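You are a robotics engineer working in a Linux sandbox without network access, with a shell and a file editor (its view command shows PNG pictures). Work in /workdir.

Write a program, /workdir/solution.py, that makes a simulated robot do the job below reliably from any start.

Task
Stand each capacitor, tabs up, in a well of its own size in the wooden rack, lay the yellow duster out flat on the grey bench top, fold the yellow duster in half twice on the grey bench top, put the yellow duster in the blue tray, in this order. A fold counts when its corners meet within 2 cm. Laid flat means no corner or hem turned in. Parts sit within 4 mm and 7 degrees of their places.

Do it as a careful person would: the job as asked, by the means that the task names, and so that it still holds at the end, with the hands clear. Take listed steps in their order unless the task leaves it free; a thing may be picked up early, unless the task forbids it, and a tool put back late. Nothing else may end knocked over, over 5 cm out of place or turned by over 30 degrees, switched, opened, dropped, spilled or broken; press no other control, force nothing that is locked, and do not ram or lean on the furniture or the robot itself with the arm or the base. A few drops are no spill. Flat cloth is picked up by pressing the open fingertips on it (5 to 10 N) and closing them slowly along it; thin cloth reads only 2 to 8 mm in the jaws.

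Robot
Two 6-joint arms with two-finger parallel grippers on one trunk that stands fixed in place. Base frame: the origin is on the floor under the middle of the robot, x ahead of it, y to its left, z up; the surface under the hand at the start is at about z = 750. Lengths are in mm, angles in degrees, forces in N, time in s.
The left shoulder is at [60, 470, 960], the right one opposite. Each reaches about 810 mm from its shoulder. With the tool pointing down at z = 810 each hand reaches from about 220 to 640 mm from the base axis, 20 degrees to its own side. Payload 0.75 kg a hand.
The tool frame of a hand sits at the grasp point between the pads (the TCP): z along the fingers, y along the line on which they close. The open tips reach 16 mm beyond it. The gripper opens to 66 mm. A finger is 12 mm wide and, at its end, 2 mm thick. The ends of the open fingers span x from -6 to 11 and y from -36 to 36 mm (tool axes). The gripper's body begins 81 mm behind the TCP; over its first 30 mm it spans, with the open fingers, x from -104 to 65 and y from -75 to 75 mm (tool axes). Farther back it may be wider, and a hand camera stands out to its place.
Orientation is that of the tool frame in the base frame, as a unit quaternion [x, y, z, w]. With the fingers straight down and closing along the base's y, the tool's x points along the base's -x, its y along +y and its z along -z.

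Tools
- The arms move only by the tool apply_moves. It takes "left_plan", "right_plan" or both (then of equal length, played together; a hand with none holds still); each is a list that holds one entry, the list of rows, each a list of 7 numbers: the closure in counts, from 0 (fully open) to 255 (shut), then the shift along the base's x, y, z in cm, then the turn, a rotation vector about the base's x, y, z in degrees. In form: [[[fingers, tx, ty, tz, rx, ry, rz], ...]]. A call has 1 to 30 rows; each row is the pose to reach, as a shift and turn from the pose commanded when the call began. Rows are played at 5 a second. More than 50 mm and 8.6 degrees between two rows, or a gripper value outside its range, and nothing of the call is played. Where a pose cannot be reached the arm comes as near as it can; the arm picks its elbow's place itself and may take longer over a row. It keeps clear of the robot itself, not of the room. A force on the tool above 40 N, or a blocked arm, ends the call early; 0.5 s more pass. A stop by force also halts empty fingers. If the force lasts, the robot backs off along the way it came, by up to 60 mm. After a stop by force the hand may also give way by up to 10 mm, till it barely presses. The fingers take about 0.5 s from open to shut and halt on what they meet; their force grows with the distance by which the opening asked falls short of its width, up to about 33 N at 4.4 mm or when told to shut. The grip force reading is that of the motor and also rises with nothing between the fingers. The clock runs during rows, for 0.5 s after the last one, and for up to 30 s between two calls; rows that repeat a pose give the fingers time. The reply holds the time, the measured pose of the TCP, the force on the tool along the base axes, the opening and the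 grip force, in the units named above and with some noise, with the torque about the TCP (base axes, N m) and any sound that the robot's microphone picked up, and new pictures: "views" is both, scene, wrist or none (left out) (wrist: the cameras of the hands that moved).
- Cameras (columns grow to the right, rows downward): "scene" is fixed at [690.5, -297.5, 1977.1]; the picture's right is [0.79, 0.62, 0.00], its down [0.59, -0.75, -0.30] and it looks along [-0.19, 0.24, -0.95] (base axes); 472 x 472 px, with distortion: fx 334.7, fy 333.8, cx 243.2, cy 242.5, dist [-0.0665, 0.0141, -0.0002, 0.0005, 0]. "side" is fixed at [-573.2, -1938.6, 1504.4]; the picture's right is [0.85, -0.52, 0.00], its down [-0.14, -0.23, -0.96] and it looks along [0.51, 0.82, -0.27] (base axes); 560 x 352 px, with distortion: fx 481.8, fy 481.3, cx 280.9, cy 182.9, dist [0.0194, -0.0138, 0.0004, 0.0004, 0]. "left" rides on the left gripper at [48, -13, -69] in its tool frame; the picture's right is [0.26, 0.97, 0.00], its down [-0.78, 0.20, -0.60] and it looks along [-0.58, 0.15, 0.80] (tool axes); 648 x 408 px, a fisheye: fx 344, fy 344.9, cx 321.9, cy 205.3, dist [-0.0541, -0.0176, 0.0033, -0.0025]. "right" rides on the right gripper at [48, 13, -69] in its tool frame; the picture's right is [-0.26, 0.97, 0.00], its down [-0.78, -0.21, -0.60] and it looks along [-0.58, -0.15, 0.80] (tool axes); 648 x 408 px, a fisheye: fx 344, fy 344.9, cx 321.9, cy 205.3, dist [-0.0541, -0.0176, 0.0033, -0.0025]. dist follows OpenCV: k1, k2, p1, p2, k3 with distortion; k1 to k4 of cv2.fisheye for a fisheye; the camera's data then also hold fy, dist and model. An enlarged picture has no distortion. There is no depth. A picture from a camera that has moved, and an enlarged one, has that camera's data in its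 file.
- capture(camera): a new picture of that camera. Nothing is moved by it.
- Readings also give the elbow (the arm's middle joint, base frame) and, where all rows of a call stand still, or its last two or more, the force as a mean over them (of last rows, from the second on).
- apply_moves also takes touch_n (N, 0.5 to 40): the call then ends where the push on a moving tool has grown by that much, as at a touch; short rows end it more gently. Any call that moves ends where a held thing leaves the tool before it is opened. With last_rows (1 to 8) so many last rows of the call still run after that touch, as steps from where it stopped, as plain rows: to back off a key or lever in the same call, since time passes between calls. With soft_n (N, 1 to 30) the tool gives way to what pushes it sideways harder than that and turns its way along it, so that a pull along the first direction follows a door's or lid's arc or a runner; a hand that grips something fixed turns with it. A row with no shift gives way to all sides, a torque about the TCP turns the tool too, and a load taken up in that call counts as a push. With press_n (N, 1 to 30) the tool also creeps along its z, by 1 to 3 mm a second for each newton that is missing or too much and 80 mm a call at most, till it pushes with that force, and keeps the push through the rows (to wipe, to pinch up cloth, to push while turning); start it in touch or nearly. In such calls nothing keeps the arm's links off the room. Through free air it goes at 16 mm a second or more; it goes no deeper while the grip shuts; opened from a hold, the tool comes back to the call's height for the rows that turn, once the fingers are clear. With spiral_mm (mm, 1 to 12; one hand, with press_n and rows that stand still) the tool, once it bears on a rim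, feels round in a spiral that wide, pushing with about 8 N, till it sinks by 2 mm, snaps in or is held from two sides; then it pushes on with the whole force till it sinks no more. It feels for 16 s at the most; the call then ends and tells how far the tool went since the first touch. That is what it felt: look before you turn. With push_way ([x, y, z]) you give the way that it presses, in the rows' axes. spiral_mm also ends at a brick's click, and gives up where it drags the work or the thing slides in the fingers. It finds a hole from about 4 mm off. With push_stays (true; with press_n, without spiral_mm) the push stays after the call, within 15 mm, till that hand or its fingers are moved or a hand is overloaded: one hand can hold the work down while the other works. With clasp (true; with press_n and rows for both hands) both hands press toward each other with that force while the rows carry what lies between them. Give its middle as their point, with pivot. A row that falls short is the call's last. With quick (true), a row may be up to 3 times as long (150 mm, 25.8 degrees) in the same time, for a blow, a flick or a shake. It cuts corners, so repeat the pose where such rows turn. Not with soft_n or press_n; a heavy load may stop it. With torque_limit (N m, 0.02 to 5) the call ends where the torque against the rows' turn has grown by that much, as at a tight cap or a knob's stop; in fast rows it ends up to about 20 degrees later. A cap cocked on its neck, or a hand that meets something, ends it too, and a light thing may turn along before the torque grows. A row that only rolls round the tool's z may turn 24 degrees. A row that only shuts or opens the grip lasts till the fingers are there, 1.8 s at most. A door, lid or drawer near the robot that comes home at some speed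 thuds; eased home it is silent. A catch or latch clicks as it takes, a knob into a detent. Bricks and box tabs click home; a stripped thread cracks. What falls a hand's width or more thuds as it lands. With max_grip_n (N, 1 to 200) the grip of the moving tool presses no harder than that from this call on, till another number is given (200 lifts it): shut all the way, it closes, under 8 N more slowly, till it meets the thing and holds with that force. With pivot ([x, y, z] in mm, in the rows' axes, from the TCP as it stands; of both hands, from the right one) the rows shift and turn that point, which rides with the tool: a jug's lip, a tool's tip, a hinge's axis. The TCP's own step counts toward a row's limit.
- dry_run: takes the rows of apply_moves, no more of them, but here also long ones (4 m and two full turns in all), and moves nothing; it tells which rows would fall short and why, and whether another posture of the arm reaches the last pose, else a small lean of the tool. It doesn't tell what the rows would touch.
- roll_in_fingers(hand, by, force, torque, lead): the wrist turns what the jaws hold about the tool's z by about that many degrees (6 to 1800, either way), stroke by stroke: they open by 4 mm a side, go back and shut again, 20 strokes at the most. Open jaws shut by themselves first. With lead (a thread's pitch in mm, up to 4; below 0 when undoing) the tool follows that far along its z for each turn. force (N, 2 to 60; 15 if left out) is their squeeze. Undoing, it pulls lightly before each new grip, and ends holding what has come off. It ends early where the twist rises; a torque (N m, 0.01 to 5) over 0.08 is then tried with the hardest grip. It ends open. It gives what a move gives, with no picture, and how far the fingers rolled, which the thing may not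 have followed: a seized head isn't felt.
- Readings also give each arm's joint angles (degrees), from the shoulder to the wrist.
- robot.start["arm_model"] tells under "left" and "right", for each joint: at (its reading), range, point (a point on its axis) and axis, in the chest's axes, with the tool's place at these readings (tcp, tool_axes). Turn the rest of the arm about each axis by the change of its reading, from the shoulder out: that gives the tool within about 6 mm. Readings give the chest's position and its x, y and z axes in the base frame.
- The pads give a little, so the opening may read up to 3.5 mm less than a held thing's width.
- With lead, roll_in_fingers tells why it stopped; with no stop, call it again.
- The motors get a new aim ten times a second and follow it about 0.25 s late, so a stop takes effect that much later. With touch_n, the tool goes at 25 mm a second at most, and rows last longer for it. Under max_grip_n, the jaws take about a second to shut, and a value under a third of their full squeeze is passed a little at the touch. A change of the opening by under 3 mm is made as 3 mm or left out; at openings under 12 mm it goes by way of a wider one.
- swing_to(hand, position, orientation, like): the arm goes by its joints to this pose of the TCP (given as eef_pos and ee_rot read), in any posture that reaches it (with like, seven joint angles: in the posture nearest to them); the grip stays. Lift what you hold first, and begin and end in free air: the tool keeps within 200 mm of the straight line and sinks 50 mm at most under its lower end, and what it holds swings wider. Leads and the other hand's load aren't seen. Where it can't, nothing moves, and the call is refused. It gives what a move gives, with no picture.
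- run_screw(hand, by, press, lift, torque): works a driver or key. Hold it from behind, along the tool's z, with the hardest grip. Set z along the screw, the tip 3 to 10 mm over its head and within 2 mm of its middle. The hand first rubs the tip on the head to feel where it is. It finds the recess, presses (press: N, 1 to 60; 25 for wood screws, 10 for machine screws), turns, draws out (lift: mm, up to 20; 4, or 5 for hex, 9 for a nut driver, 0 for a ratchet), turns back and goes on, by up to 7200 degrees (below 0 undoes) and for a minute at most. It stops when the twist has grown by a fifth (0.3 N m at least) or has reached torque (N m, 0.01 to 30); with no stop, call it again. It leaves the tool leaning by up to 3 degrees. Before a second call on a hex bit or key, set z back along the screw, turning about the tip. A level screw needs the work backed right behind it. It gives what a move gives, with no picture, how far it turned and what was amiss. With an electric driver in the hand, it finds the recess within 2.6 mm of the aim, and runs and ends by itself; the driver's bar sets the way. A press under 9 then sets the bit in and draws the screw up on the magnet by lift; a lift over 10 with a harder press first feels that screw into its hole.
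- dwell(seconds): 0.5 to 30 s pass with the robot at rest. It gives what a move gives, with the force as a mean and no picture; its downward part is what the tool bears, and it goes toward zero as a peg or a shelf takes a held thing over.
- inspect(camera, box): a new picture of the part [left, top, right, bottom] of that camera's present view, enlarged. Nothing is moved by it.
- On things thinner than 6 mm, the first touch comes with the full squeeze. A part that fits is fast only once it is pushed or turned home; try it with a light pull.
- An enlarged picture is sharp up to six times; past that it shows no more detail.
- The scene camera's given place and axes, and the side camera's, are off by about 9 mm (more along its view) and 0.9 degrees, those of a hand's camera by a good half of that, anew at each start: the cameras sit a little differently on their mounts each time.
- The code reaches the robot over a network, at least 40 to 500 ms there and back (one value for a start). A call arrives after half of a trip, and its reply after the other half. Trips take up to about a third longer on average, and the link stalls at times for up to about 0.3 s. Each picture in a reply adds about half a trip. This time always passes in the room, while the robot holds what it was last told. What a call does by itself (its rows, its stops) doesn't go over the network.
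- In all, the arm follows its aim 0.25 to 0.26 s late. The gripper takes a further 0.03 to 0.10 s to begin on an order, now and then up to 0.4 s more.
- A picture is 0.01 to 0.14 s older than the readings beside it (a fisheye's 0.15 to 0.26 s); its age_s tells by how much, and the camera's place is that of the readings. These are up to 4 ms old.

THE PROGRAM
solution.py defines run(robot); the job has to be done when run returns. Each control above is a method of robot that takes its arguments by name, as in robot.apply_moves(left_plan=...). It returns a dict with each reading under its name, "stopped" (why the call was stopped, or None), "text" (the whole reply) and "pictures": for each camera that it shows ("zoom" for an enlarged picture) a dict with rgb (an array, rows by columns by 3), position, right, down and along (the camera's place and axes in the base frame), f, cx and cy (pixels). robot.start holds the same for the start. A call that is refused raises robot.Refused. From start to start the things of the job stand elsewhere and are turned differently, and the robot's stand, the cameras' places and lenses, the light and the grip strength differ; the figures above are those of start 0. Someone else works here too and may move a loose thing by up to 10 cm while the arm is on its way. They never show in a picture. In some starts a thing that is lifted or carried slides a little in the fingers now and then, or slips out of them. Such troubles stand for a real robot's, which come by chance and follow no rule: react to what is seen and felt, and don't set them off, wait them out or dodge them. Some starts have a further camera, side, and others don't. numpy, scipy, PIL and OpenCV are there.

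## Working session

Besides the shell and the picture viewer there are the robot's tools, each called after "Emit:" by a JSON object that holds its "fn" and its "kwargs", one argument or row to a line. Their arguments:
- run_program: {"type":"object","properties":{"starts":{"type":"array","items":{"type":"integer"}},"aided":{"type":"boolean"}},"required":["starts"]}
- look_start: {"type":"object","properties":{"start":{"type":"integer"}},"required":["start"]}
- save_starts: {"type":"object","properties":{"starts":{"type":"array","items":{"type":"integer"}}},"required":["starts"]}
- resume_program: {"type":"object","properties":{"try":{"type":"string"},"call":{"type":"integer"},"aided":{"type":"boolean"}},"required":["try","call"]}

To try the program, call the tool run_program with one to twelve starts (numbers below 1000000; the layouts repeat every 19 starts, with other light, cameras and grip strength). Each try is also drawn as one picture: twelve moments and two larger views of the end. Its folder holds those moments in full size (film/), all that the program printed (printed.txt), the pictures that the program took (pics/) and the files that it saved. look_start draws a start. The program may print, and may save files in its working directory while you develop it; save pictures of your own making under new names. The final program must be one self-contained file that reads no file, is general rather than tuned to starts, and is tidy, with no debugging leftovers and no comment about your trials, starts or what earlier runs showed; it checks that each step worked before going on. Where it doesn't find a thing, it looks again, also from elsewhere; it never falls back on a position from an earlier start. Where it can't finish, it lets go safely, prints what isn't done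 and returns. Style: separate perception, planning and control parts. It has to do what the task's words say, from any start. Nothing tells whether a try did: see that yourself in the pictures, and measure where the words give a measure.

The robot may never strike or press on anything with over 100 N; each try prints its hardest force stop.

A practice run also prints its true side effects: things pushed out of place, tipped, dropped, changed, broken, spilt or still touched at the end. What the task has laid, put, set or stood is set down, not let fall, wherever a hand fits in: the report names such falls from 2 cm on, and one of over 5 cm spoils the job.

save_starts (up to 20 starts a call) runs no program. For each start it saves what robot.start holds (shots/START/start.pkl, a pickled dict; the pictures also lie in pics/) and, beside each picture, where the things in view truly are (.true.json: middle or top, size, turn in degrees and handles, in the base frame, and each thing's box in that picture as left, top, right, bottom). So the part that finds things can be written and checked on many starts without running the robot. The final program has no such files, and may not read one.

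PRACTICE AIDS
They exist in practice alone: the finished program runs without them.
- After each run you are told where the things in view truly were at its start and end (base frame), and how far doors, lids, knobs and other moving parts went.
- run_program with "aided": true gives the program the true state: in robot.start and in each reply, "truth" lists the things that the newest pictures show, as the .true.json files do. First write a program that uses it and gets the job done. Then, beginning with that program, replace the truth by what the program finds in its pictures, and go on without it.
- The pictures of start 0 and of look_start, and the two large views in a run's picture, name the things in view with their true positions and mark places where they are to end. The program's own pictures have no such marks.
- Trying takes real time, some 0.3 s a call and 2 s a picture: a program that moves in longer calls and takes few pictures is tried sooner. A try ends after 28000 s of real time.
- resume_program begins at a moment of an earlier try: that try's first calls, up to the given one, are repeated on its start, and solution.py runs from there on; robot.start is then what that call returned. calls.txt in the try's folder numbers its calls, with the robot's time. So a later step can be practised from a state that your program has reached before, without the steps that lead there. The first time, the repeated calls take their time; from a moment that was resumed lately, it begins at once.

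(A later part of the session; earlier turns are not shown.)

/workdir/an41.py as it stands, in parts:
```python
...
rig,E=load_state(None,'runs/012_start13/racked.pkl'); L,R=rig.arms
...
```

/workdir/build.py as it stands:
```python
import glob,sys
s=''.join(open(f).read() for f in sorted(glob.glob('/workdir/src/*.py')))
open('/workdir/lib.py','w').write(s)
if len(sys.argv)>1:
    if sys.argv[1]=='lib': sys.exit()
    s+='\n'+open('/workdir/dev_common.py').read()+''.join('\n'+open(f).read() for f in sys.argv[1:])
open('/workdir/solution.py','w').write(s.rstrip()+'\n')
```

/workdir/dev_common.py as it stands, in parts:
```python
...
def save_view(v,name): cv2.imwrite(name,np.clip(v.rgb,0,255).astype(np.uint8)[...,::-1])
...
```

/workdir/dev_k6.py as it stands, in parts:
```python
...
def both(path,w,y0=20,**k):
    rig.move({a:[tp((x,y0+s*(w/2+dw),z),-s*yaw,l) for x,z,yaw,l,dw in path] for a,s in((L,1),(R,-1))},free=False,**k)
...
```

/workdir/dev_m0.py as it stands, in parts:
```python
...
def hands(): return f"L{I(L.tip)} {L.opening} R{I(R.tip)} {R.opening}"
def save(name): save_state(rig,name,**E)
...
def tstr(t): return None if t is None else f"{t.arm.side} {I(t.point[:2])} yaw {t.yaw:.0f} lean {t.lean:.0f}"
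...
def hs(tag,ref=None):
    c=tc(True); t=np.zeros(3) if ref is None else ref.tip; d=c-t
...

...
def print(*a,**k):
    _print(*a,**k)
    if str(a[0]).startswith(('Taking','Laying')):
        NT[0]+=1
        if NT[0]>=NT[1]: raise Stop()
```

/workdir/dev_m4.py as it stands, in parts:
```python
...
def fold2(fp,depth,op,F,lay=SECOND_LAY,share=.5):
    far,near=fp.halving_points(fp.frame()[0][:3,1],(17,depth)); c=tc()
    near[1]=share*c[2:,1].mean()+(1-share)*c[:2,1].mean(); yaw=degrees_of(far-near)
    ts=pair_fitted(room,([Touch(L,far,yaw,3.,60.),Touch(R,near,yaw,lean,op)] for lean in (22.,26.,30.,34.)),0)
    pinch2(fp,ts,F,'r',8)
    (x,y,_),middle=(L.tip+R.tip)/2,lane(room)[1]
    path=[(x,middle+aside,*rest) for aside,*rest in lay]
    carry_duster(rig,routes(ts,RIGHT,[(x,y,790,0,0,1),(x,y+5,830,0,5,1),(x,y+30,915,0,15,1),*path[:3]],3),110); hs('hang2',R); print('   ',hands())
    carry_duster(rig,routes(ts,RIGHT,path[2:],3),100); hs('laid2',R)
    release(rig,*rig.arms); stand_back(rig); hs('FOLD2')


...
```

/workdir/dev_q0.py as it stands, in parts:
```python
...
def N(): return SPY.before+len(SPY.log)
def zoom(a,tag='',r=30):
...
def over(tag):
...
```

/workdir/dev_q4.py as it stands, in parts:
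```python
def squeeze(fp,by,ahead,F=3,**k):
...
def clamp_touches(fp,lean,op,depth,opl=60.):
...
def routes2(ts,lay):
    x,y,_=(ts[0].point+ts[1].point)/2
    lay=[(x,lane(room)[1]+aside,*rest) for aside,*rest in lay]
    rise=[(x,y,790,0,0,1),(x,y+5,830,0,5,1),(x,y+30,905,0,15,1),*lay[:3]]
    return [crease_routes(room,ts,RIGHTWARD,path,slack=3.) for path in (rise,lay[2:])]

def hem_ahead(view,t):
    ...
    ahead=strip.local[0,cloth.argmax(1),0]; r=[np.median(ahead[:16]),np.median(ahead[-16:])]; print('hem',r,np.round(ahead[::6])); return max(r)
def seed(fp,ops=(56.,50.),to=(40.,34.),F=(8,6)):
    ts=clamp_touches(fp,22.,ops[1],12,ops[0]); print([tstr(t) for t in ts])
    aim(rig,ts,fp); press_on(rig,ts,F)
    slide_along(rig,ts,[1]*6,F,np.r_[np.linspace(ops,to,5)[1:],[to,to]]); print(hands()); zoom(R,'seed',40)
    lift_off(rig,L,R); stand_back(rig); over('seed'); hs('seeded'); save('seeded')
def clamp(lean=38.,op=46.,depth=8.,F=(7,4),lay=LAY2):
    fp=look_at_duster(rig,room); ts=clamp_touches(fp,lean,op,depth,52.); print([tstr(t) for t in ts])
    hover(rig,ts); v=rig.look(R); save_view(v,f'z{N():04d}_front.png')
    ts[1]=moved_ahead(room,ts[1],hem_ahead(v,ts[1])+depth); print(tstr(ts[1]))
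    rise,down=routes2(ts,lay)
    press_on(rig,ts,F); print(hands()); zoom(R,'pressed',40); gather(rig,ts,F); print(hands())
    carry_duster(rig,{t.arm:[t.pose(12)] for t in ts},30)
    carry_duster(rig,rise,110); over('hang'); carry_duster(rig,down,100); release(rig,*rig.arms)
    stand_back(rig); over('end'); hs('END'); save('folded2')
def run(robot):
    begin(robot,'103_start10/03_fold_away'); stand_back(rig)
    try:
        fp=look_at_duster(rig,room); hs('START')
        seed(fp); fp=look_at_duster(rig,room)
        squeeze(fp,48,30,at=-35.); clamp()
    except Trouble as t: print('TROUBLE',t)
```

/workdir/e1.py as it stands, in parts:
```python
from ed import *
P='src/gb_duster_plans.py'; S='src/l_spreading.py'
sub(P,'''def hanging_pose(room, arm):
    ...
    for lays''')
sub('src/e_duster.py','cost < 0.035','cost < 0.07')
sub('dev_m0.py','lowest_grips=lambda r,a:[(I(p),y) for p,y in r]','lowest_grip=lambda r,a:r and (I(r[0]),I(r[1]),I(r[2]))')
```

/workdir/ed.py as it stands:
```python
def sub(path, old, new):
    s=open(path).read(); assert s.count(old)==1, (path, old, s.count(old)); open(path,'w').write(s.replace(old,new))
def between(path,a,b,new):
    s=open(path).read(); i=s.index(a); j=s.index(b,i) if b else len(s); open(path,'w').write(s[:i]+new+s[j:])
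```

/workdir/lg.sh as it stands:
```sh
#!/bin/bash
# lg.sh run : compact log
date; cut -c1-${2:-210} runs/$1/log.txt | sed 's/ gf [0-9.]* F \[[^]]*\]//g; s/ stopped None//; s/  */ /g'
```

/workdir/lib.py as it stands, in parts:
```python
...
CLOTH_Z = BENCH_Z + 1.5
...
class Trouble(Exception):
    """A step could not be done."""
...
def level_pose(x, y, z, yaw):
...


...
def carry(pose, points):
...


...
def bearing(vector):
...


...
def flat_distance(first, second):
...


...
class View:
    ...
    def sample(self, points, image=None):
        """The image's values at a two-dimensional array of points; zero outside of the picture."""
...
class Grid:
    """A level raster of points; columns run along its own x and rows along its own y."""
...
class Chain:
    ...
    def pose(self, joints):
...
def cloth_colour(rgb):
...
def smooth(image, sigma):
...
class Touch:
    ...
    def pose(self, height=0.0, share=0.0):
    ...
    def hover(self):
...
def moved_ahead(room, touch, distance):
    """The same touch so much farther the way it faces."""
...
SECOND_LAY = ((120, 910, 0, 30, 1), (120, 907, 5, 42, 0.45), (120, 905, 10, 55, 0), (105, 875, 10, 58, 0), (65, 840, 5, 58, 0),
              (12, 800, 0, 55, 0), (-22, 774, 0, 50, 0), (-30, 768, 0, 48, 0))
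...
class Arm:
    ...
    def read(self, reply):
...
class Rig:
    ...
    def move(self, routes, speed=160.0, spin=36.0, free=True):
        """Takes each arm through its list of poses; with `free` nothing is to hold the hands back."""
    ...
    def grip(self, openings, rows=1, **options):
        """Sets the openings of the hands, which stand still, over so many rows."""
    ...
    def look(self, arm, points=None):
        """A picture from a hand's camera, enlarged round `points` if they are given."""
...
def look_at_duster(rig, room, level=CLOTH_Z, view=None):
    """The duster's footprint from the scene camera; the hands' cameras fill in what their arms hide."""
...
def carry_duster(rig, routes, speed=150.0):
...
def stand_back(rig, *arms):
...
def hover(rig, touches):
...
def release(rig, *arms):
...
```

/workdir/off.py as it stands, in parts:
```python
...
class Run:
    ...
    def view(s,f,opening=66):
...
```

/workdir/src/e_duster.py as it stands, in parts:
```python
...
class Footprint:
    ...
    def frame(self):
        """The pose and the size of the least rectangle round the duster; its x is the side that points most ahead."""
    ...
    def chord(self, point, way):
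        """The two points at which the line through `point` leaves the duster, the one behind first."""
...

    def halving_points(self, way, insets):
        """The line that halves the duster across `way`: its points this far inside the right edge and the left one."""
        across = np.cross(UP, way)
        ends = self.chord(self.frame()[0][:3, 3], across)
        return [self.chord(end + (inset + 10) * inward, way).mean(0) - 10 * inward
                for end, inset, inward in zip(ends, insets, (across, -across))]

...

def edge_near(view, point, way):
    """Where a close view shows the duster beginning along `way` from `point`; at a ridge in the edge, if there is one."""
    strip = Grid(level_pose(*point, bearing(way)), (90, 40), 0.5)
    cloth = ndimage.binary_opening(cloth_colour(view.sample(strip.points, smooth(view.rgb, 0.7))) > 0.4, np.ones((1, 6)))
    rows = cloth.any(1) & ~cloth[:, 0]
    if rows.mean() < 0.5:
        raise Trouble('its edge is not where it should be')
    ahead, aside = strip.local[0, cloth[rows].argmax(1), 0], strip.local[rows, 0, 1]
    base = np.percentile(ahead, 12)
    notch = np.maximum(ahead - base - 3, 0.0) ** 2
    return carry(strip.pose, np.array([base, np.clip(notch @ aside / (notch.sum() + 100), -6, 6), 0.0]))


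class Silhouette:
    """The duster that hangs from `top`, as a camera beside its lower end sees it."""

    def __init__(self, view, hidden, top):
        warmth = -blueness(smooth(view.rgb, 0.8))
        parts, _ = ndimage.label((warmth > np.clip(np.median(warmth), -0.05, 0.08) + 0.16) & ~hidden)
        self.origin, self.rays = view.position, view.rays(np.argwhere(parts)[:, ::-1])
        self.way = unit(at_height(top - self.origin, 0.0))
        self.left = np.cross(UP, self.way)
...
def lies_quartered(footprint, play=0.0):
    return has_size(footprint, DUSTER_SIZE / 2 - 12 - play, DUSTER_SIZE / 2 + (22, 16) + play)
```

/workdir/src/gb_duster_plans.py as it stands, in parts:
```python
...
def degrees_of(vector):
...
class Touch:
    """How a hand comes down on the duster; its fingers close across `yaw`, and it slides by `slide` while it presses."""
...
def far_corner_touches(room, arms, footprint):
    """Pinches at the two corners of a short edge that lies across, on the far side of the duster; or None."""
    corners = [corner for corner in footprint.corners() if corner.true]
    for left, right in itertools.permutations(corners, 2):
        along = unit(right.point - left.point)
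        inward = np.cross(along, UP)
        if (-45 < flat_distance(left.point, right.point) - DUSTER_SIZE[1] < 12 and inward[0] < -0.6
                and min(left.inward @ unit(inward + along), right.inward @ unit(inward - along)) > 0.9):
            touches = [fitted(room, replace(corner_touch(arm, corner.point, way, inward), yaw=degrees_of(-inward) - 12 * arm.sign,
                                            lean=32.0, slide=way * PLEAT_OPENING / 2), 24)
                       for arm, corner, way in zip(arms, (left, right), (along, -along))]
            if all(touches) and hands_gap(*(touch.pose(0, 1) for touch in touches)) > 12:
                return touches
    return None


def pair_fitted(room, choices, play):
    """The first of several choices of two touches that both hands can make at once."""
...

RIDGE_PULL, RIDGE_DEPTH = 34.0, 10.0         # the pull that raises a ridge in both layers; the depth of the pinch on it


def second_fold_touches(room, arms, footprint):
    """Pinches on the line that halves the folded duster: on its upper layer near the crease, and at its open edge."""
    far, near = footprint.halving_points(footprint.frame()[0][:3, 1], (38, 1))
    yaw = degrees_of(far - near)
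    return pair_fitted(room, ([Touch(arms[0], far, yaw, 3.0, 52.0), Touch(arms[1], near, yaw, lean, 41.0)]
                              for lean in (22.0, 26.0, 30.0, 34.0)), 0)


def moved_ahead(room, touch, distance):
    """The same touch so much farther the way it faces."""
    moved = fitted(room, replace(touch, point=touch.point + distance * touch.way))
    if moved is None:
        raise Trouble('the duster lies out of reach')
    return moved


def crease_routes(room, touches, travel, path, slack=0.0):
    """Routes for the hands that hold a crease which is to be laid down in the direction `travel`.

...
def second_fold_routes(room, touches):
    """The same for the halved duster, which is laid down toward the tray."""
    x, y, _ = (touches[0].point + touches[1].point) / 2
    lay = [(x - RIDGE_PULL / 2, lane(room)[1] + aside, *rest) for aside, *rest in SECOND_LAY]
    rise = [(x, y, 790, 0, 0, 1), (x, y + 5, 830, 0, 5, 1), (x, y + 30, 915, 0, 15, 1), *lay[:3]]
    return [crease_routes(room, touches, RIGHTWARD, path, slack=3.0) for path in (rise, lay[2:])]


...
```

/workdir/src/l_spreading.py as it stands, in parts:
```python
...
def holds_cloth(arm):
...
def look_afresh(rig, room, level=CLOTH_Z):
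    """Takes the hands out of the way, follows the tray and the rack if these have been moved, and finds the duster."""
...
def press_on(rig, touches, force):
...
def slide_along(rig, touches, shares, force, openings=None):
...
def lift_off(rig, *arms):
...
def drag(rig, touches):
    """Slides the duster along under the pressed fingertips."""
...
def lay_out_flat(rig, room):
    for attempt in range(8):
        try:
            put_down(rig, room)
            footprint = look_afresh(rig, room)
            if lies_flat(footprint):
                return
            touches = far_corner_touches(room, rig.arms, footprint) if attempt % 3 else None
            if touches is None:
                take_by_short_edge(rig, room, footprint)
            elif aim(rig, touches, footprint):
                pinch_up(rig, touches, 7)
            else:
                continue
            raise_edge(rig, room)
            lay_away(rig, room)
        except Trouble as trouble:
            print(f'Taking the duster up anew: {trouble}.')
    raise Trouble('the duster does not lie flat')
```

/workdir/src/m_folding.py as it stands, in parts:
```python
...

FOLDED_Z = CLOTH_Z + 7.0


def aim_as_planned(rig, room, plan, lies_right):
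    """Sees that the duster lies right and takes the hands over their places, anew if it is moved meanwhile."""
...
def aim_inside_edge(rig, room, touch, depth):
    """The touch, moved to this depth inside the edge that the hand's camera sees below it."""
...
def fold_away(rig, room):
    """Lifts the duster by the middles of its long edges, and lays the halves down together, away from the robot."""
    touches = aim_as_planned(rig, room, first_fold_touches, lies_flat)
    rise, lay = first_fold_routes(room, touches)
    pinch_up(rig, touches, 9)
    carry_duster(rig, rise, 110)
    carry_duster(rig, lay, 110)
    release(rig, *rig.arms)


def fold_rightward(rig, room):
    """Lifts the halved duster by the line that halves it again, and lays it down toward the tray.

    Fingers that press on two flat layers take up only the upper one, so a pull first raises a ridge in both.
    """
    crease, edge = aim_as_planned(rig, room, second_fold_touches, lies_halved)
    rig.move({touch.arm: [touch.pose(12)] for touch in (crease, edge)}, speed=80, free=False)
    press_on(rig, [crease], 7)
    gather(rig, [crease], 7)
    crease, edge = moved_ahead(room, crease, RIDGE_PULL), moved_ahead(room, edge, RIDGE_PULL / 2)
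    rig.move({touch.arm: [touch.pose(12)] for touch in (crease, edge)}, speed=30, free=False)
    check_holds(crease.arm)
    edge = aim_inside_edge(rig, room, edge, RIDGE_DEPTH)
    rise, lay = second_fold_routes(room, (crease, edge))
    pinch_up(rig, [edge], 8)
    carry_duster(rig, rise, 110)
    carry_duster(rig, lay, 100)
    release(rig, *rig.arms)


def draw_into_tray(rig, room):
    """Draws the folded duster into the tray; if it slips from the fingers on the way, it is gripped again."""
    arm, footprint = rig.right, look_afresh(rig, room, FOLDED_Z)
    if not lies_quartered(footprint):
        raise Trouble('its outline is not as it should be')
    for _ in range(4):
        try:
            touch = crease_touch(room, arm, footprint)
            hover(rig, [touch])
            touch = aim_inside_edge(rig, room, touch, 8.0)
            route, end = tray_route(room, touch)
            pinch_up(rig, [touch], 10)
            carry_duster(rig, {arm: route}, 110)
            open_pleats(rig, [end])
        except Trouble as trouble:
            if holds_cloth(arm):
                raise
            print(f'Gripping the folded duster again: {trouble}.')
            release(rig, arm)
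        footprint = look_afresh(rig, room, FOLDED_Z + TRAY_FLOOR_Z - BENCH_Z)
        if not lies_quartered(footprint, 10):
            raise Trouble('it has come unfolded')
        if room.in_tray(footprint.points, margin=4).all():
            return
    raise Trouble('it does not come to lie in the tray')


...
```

View /workdir/v/a.png

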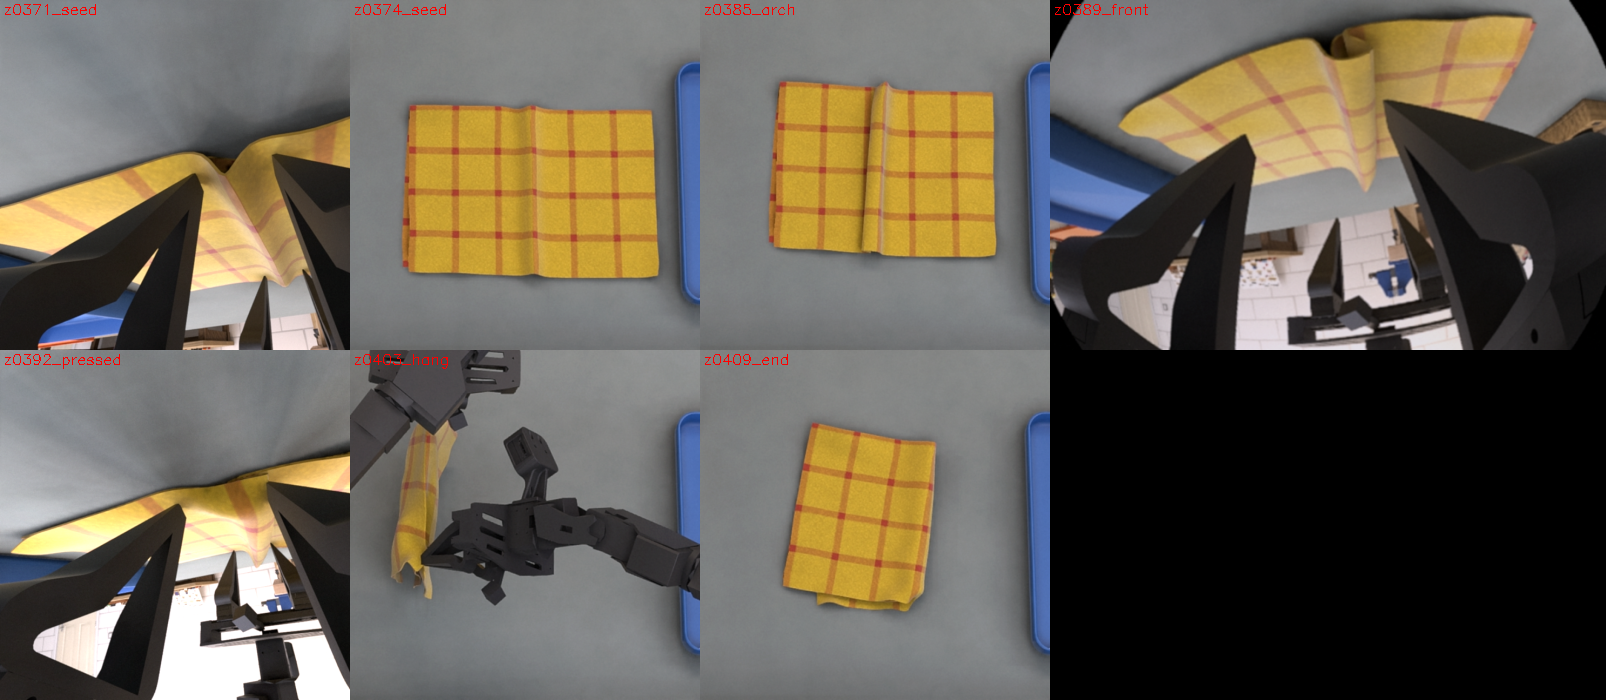

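```bash
cd /workdir
python3 - <<'E'
s=open('/workdir/dev_q4.py').read()
a=s.index('def clamp('); b=s.index('def run(')
s=s[:a]+'''def clamp(lean=28.,op=48.,depth=9.,h=6.,lay=SECOND_LAY):
    fp=look_at_duster(rig,room); ts=clamp_touches(fp,lean,op,depth,50.); print([tstr(t) for t in ts])
    hover(rig,ts); v=rig.look(R); save_view(v,f'z{N():04d}_front.png')
    ts[1]=moved_ahead(room,ts[1],hem_ahead(v,ts[1])+depth); print(tstr(ts[1]))
    rise,down=routes2(ts,lay)
    rig.move({t.arm:[t.pose(20),t.pose(h)] for t in ts},speed=60); print(hands()); zoom(R,'low',40)
    rig.grip({L:0.,R:0.},6); print(hands()); zoom(R,'shut',40)
    carry_duster(rig,{t.arm:[t.pose(18)] for t in ts},30)
    carry_duster(rig,rise,110); over('hang'); carry_duster(rig,down,100); release(rig,*rig.arms)
    stand_back(rig); over('end'); hs('END'); save('folded2')
'''+s[b:]
s=s.replace("squeeze(fp,48,30,at=-35.)","squeeze(fp,24,30,at=-25.)").replace("to=(40.,34.)","to=(43.,37.)").replace("(x,y+30,905,","(x,y+30,915,")
open('/workdir/dev_q5.py','w').write(s)
E
python3 build.py dev_m0.py dev_q0.py dev_q5.py
```

```text
(no output)
```

Emit:
{"fn": "resume_program", "kwargs": {
  "try": "runs/103_start10",
  "call": 360,
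  "aided": true
}}

```text
start 10: the program ran to its end; ended at 715 s after 47 calls; force stops 0; side effects: none; picture: runs/111_start10/film.png
truly, at the start (base frame, mm): wooden capacitor rack middle [543.0, 396.0, 764.0], turned -104.0 degrees; blue capacitor middle [366.0, 269.0, 782.0], turned -74.0 degrees; blue capacitor middle [428.0, 604.0, 782.0], turned -96.0 degrees; white capacitor middle [337.0, 369.0, 785.0], turned -73.0 degrees; white capacitor middle [274.0, 465.0, 785.0], turned -102.0 degrees; silver capacitor middle [297.0, 543.0, 789.0], turned -63.0 degrees; silver capacitor middle [408.0, 390.0, 789.0], turned -90.0 degrees; black capacitor middle [343.0, 469.0, 793.0], turned -111.0 degrees; black capacitor middle [289.0, 273.0, 793.0], turned -110.0 degrees; yellow duster middle [381.0, 66.0, 768.0], its own corners [[467.0, 90.0, 751.0], [519.0, 37.0, 763.0], [248.0, 75.0, 752.0], [349.0, 164.0, 751.0]], 26% lying open; grey bench top top [550.0, 115.0, 750.0], turned 90.0 degrees; duster tray top [400.0, -250.0, 754.0], turned -90.0 degrees; blue tray middle [400.0, -250.0, 765.0], turned -90.0 degrees
truly, at the end (base frame, mm): wooden capacitor rack middle [544.0, 397.0, 764.0], turned -104.0 degrees; blue capacitor middle [600.0, 474.0, 790.0], turned -54.0 degrees; blue capacitor middle [544.0, 488.0, 790.0], turned 35.0 degrees; white capacitor middle [588.0, 421.0, 793.0], turned -73.0 degrees; white capacitor middle [531.0, 435.0, 793.0], turned -103.0 degrees; silver capacitor middle [516.0, 379.0, 797.0], turned -84.0 degrees; silver capacitor middle [573.0, 365.0, 797.0], turned -90.0 degrees; black capacitor middle [557.0, 305.0, 801.0], turned -121.0 degrees; black capacitor middle [501.0, 319.0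, 801.0], turned -100.0 degrees; yellow duster middle [396.0, 60.0, 754.0], its own corners [[305.0, 133.0, 752.0], [305.0, 130.0, 751.0], [300.0, 120.0, 751.0], [301.0, 126.0, 754.0]], 27% lying open; grey bench top top [550.0, 115.0, 750.0], turned 90.0 degrees; duster tray top [400.0, -250.0, 754.0], turned -90.0 degrees; blue tray middle [400.0, -250.0, 765.0], turned -90.0 degrees; wire brush middle [330.0, -750.0, 770.0], turned 160.0 degrees
```

```bash
cd /workdir && ./lg.sh 111_start10; python3 mont.py v/a.png 4 350 runs/111_start10/z*.png
```

```text
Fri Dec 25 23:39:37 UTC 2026
 look_at_duster call 363 t 634.5 area 60.1 frame [202, 303] [291, -117]/0.95/3 [489, -114]/0.85/1 [493, 180]/0.84/1 [295, 183]/0.73/2 truth [[300, 185, 751], [294, -108, 751], [291, -112, 759], [296, 182, 752]
 # START x [300, 294, 291, 296] y [185, -108, -112, 182] z [751, 751, 759, 752] spread 297 30.3 30.3 top 
['left [474, 32] yaw -0 lean 12', 'right [303, 34] yaw -0 lean 22']
 drift [ 3. 1. 0.] cost 0.007
 drift [ 1. 0. 0.] cost 0.005
 aim call 367 t 640.0 (True, ['left [477, 33] yaw -0 lean 12', 'right [304, 34] yaw -0 lean 22'])
L[477, 33, 754] 41.1 R[305, 31, 755] 35.5
 # seeded x [295, 292, 289, 292] y [176, -104, -107, 173] z [751, 751, 758, 752] spread 283 44.0 38.1 top 
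STATE seeded call 377 t 656.4 real 39
 look_at_duster call 379 t 656.4 area 57.6 frame [204, 289] [289, -111]/0.93/2 [486, -110]/0.87/1 [489, 176]/0.81/1 [290, 174]/0.74/3 truth [[295, 176, 751], [292, -104, 751], [289, -107, 758], [292, 173, 752]
['left [364, 162] yaw -90 lean 24', 'right [364, -98] yaw 90 lean 24']
L[363, 160, 755] 55.9 R[363, -93, 755] 56.2
L[389, 147, 755] 55.5 R[387, -83, 755] 55.9
 # off x [323, 316, 314, 319] y [171, -107, -110, 169] z [751, 751, 758, 752] spread 281 55.9 56.2 top 
STATE arch call 387 t 675.3 real 58
 look_at_duster call 389 t 675.3 area 54.9 frame [206, 284] [314, -114]/0.92/3 [510, -105]/0.88/2 [516, 160]/0.88/2 [318, 170]/0.77/2 truth [[323, 171, 751], [316, -107, 751], [314, -110, 758], [319, 169, 752]
['left [492, 27] yaw -0 lean 18', 'right [318, 28] yaw -0 lean 28']
hem [np.float64(-10.5), np.float64(-8.5)] [-10. -10. -10. -10. -10. -8. -6. -4. -1. 0. -0. -2. -4. -6. -8. -8. -8. -8. -8. -8.]
right [319, 28] yaw -0 lean 28
L[497, 25, 761] 50.0 R[325, 30, 759] 48.1
L[498, 24, 762] 3.7 R[324, 30, 760] 7.0
 # carry_duster x [302, 309, 305, 301] y [144, -94, -94, 141] z [751, 751, 759, 752] spread 238 3.7 4.1 top 
 # carry_duster x [305, 305, 300, 296] y [165, 151, 141, 164] z [775, 773, 778, 790] spread 26 3.7 4.1 top 
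 # carry_duster x [303, 303, 298, 298] y [134, 132, 122, 127] z [752, 751, 751, 754] spread 13 3.7 4.1 top 
 # END x [303, 303, 298, 299] y [135, 132, 122, 128] z [752, 751, 751, 754] spread 14 29.6 30.0 top 
STATE folded2 call 407 t 714.4 real 121
```

View /workdir/v/a.png

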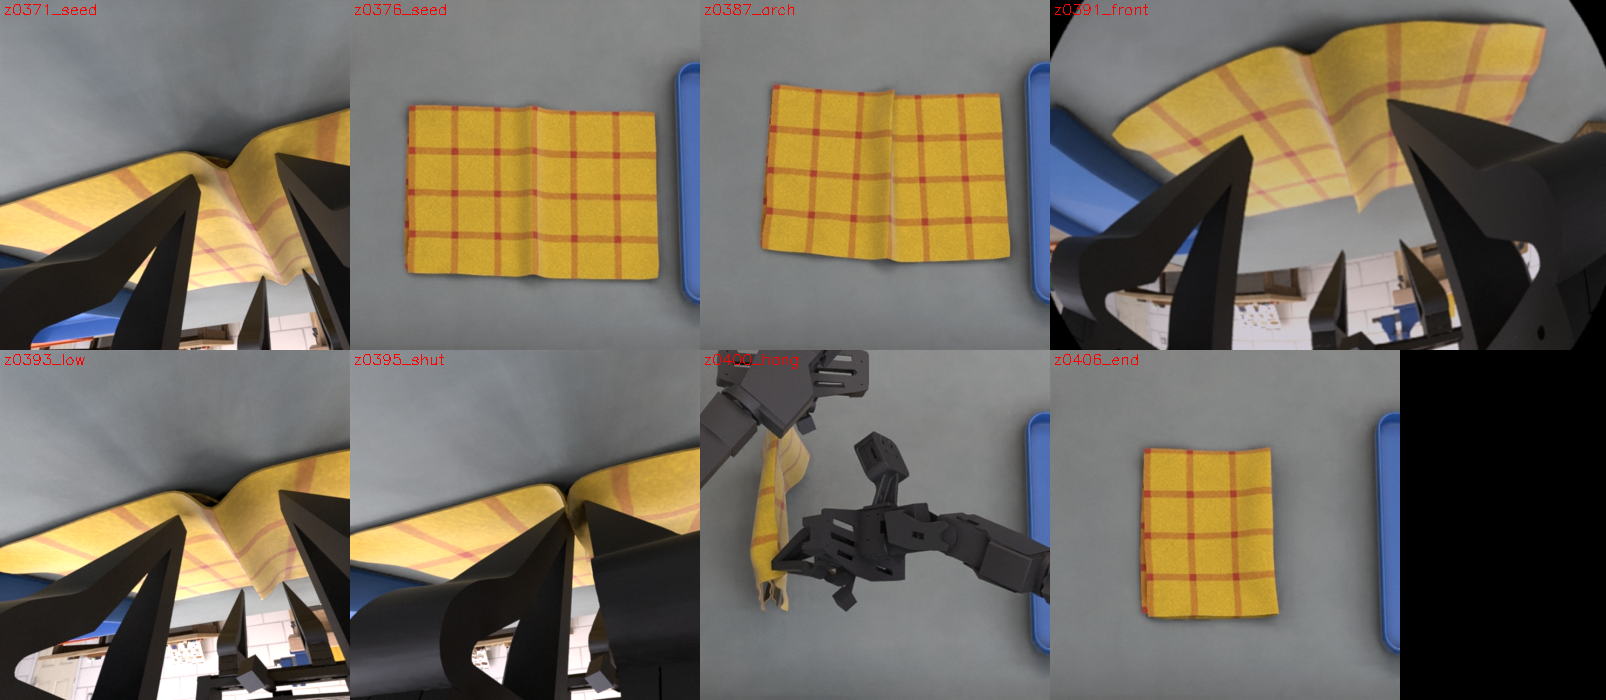

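```bash
cd /workdir
python3 - <<'E'
from ed import *
import re
p='src/gb_duster_plans.py'; s=open(p).read()
a=s.index('RIDGE_PULL, RIDGE_DEPTH ='); b=s.index('def moved_ahead(')
s=s[:a]+'''def second_fold_touches(room, arms, footprint):
    """Touches at the ends of the line that halves the folded duster: at its crease, and at its open edge."""
    far, near = footprint.halving_points(footprint.frame()[0][:3, 1], (17, 12))
    yaw = degrees_of(far - near)
    return pair_fitted(room, ([Touch(arms[0], far, yaw, 3.0, 56.0), Touch(arms[1], near, yaw, lean, 50.0)]
                              for lean in (22.0, 26.0, 30.0, 34.0)), 0)


def squeezing_touches(room, arms, footprint, distance):
    """Strokes at the sides of the folded duster that push its open edge together by `distance`."""
    pose, size = footprint.frame()
    ways = itertools.product((size[1] / 2 - 25, size[1] / 2 - 45), ((90, 15.0), (90, 24.0), (45, 24.0)))
    return pair_fitted(room, ([Touch(arm, carry(pose, np.array([48 - size[0] / 2, arm.sign * aside, 0.0])),
                                     degrees_of(pose[:3, 0]) - yaw * arm.sign, lean, 56.0, pose[:3, :2] @ (25, -arm.sign * distance / 2))
                               for arm in arms] for aside, (yaw, lean) in ways), 0)


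'''+s[b:]
s=s.replace("(x - RIDGE_PULL / 2, lane","(x, lane")
open(p,'w').write(s)

p='src/m_folding.py'; s=open(p).read()
a=s.index('def fold_rightward('); b=s.index('def draw_into_tray(')
s=s[:a]+'''def raise_ridge(rig, room):
    """Closes the pressed fingers part way at both ends of the second fold's line; gives the open edge's width before that."""
    touches, footprint = aim_as_planned(rig, room, second_fold_touches, lies_halved)
    press_on(rig, touches, (8, 6))
    closing = RIDGE_SLACK * np.array([0.2, 0.4, 0.6, 0.8, 1, 1, 1])
    slide_along(rig, touches, [1] * len(closing), (8, 6), [touch.opening for touch in touches] - closing[:, None])
    lift_off(rig, *rig.arms)
    return footprint.near_width()


def grip_ridge(rig, room, width):
    """Shuts the fingers on both ends of the ridge, once the outline shows that the lower layer has risen with it."""
    for _ in range(5):
        footprint = look_afresh(rig, room)
        slack = width - footprint.near_width()
        if slack < 0.6 * RIDGE_SLACK:
            drag(rig, squeezing_touches(room, rig.arms, footprint, RIDGE_SLACK - slack + 14))
            continue
        crease, edge = second_fold_touches(room, rig.arms, footprint)
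        hover(rig, [crease, edge])
        touches = crease, aim_inside_edge(rig, room, edge, 7.0)
        rig.move({touch.arm: [touch.pose(20), touch.pose(4.5)] for touch in touches}, speed=60, free=False)
        rig.grip({arm: 0.0 for arm in rig.arms}, 6)
        if all(holds_cloth(arm) for arm in rig.arms):
            return touches
        release(rig, *rig.arms)
    raise Trouble('the fingers do not get hold of both its layers')


def fold_rightward(rig, room):
    """Lifts the halved duster by the line that halves it again, and lays it down toward the tray.

    Fingers that shut on two flat layers may take up only the upper one, so they shut on a ridge that runs through both.
    """
    touches = grip_ridge(rig, room, raise_ridge(rig, room))
    rise, lay = second_fold_routes(room, touches)
    carry_duster(rig, {touch.arm: [touch.pose(18)] for touch in touches}, 30)
    carry_duster(rig, rise, 110)
    carry_duster(rig, lay, 100)
    release(rig, *rig.arms)


'''+s[b:]
s=s.replace("FOLDED_Z = CLOTH_Z + 7.0\n","FOLDED_Z = CLOTH_Z + 7.0\nRIDGE_SLACK = 18.0                           # the width that a ridge takes up; at twice as much it topples\n")
s=s.replace("            return touches\n    raise Trouble('the hands do not see","            return touches, footprint\n    raise Trouble('the hands do not see")
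s=s.replace("    touches = aim_as_planned(rig, room, first_fold_touches, lies_flat)","    touches, _ = aim_as_planned(rig, room, first_fold_touches, lies_flat)")
open(p,'w').write(s)

sub('src/e_duster.py','''    def halving_points(self''','''    def near_width(self):
        """The duster's width just inside its near edge."""
        pose, size = self.frame()
        return flat_distance(*self.chord(pose[:3, 3] + (24 - size[0] / 2) * pose[:3, 0], pose[:3, 1]))

    def halving_points(self''')
s=open('src/e_duster.py').read()
a=s.index('def edge_near('); b=s.index('class Silhouette')
s=s[:a]+'''def edge_near(view, point, way):
    """Where a close view shows the duster beginning along `way` from `point`."""
    strip = Grid(level_pose(*point, bearing(way)), (90, 40), 0.5)
    cloth = ndimage.binary_opening(cloth_colour(view.sample(strip.points, smooth(view.rgb, 0.7))) > 0.4, np.ones((1, 6)))
    rows = cloth.any(1) & ~cloth[:, 0]
    if rows.mean() < 0.5:
        raise Trouble('its edge is not where it should be')
    return point + np.percentile(strip.local[0, cloth[rows].argmax(1), 0], 15) * way


'''+s[b:]
s=s.replace("DUSTER_SIZE / 2 - 12 - play","DUSTER_SIZE / 2 - (8, 5) - play")
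open('src/e_duster.py','w').write(s)
sub('src/l_spreading.py','for attempt in range(8):','for attempt in range(12):')
E
grep -n "def on_level" -B1 -A8 src/*.py; grep -n "on_level" src/*.py dev_*.py | head; awk 'length>140{print FILENAME": "FNR": "length}' src/*.py; sed -n 70,100p an41.py
```

```text
src/b_geometry.py-169-
src/b_geometry.py:170:    def on_level(self, pixels, z):
src/b_geometry.py-171-        rays = self.rays(pixels)
src/b_geometry.py-172-        return self.position + rays * ((z - self.position[2]) / np.minimum(rays[..., 2], -1e-3))[..., None]
src/b_geometry.py-173-
src/b_geometry.py-174-    def shows(self, points, margin=2):
src/b_geometry.py-175-        pixels = self.project(points)
src/b_geometry.py-176-        return np.all((pixels >= margin) & (pixels <= self.size - 1 - margin), -1)
src/b_geometry.py-177-
src/b_geometry.py-178-    def sample(self, points, image=None):
src/b_geometry.py:170:    def on_level(self, pixels, z):
src/c_perception.py: 176: 141
src/d_capacitors.py: 63: 145
src/g_planning.py: 292: 153
src/l_spreading.py: 245: 149
src/l_spreading.py: 248: 145
    lib.lies_flat=lambda fp:True; rig.look=lambda a:None; lib.edge_near=lambda v,p,w:p-3*w
    fp=see(rect(near+208,mid,DUSTER_SIZE,yaw)); out+=map(ts,first_fold_touches(room,rig.arms,fp))
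    tag('f1'); fold_away(rig,room); out.append(rig.worst); rig.worst=(99,)
    fp=see(rect(FIRST_HANG_X+124,mid,(198,298),yaw)); out+=map(ts,second_fold_touches(room,rig.arms,fp))
    tag('f2'); fold_rightward(rig,room); out.append(rig.worst); rig.worst=(99,)
    fps=[rect(FIRST_HANG_X+124,mid+35,(200,150),yaw),rect(*room.tray[:2,3]+(0,90),(200,150),yaw),rect(*room.tray[:2,3],(200,150),yaw)]
    lib.look_afresh=lambda *a:(stand_back(rig),fps.pop(0))[1]
    tag('tray'); rig.room=room.with_open_tray(); draw_into_tray(rig,room)
    return out,rig.worst,rig.gap,rig.pitch,round(rig.t)
if __name__=='__main__':
  if 'f' in sys.argv:
    for s in range(19):
        try: print(s,*folds(rooms[s]))
        except Trouble as e: print(s,'TROUBLE',rig.tag,e)
  else:
   for s,args in [(s,(L,)) for s in (13,1,11,15)]+[(s,a) for s in (1,11) for a in ((R,),(L,False,'far',-1),(L,False),(R,True,'near',-1))]:
    try: print(s,args[0].side,args[1:],*dry(rooms[s],*args))
    except Trouble as e: print(s,args[0].side,args[1:],'TROUBLE',rig.tag,e)
```

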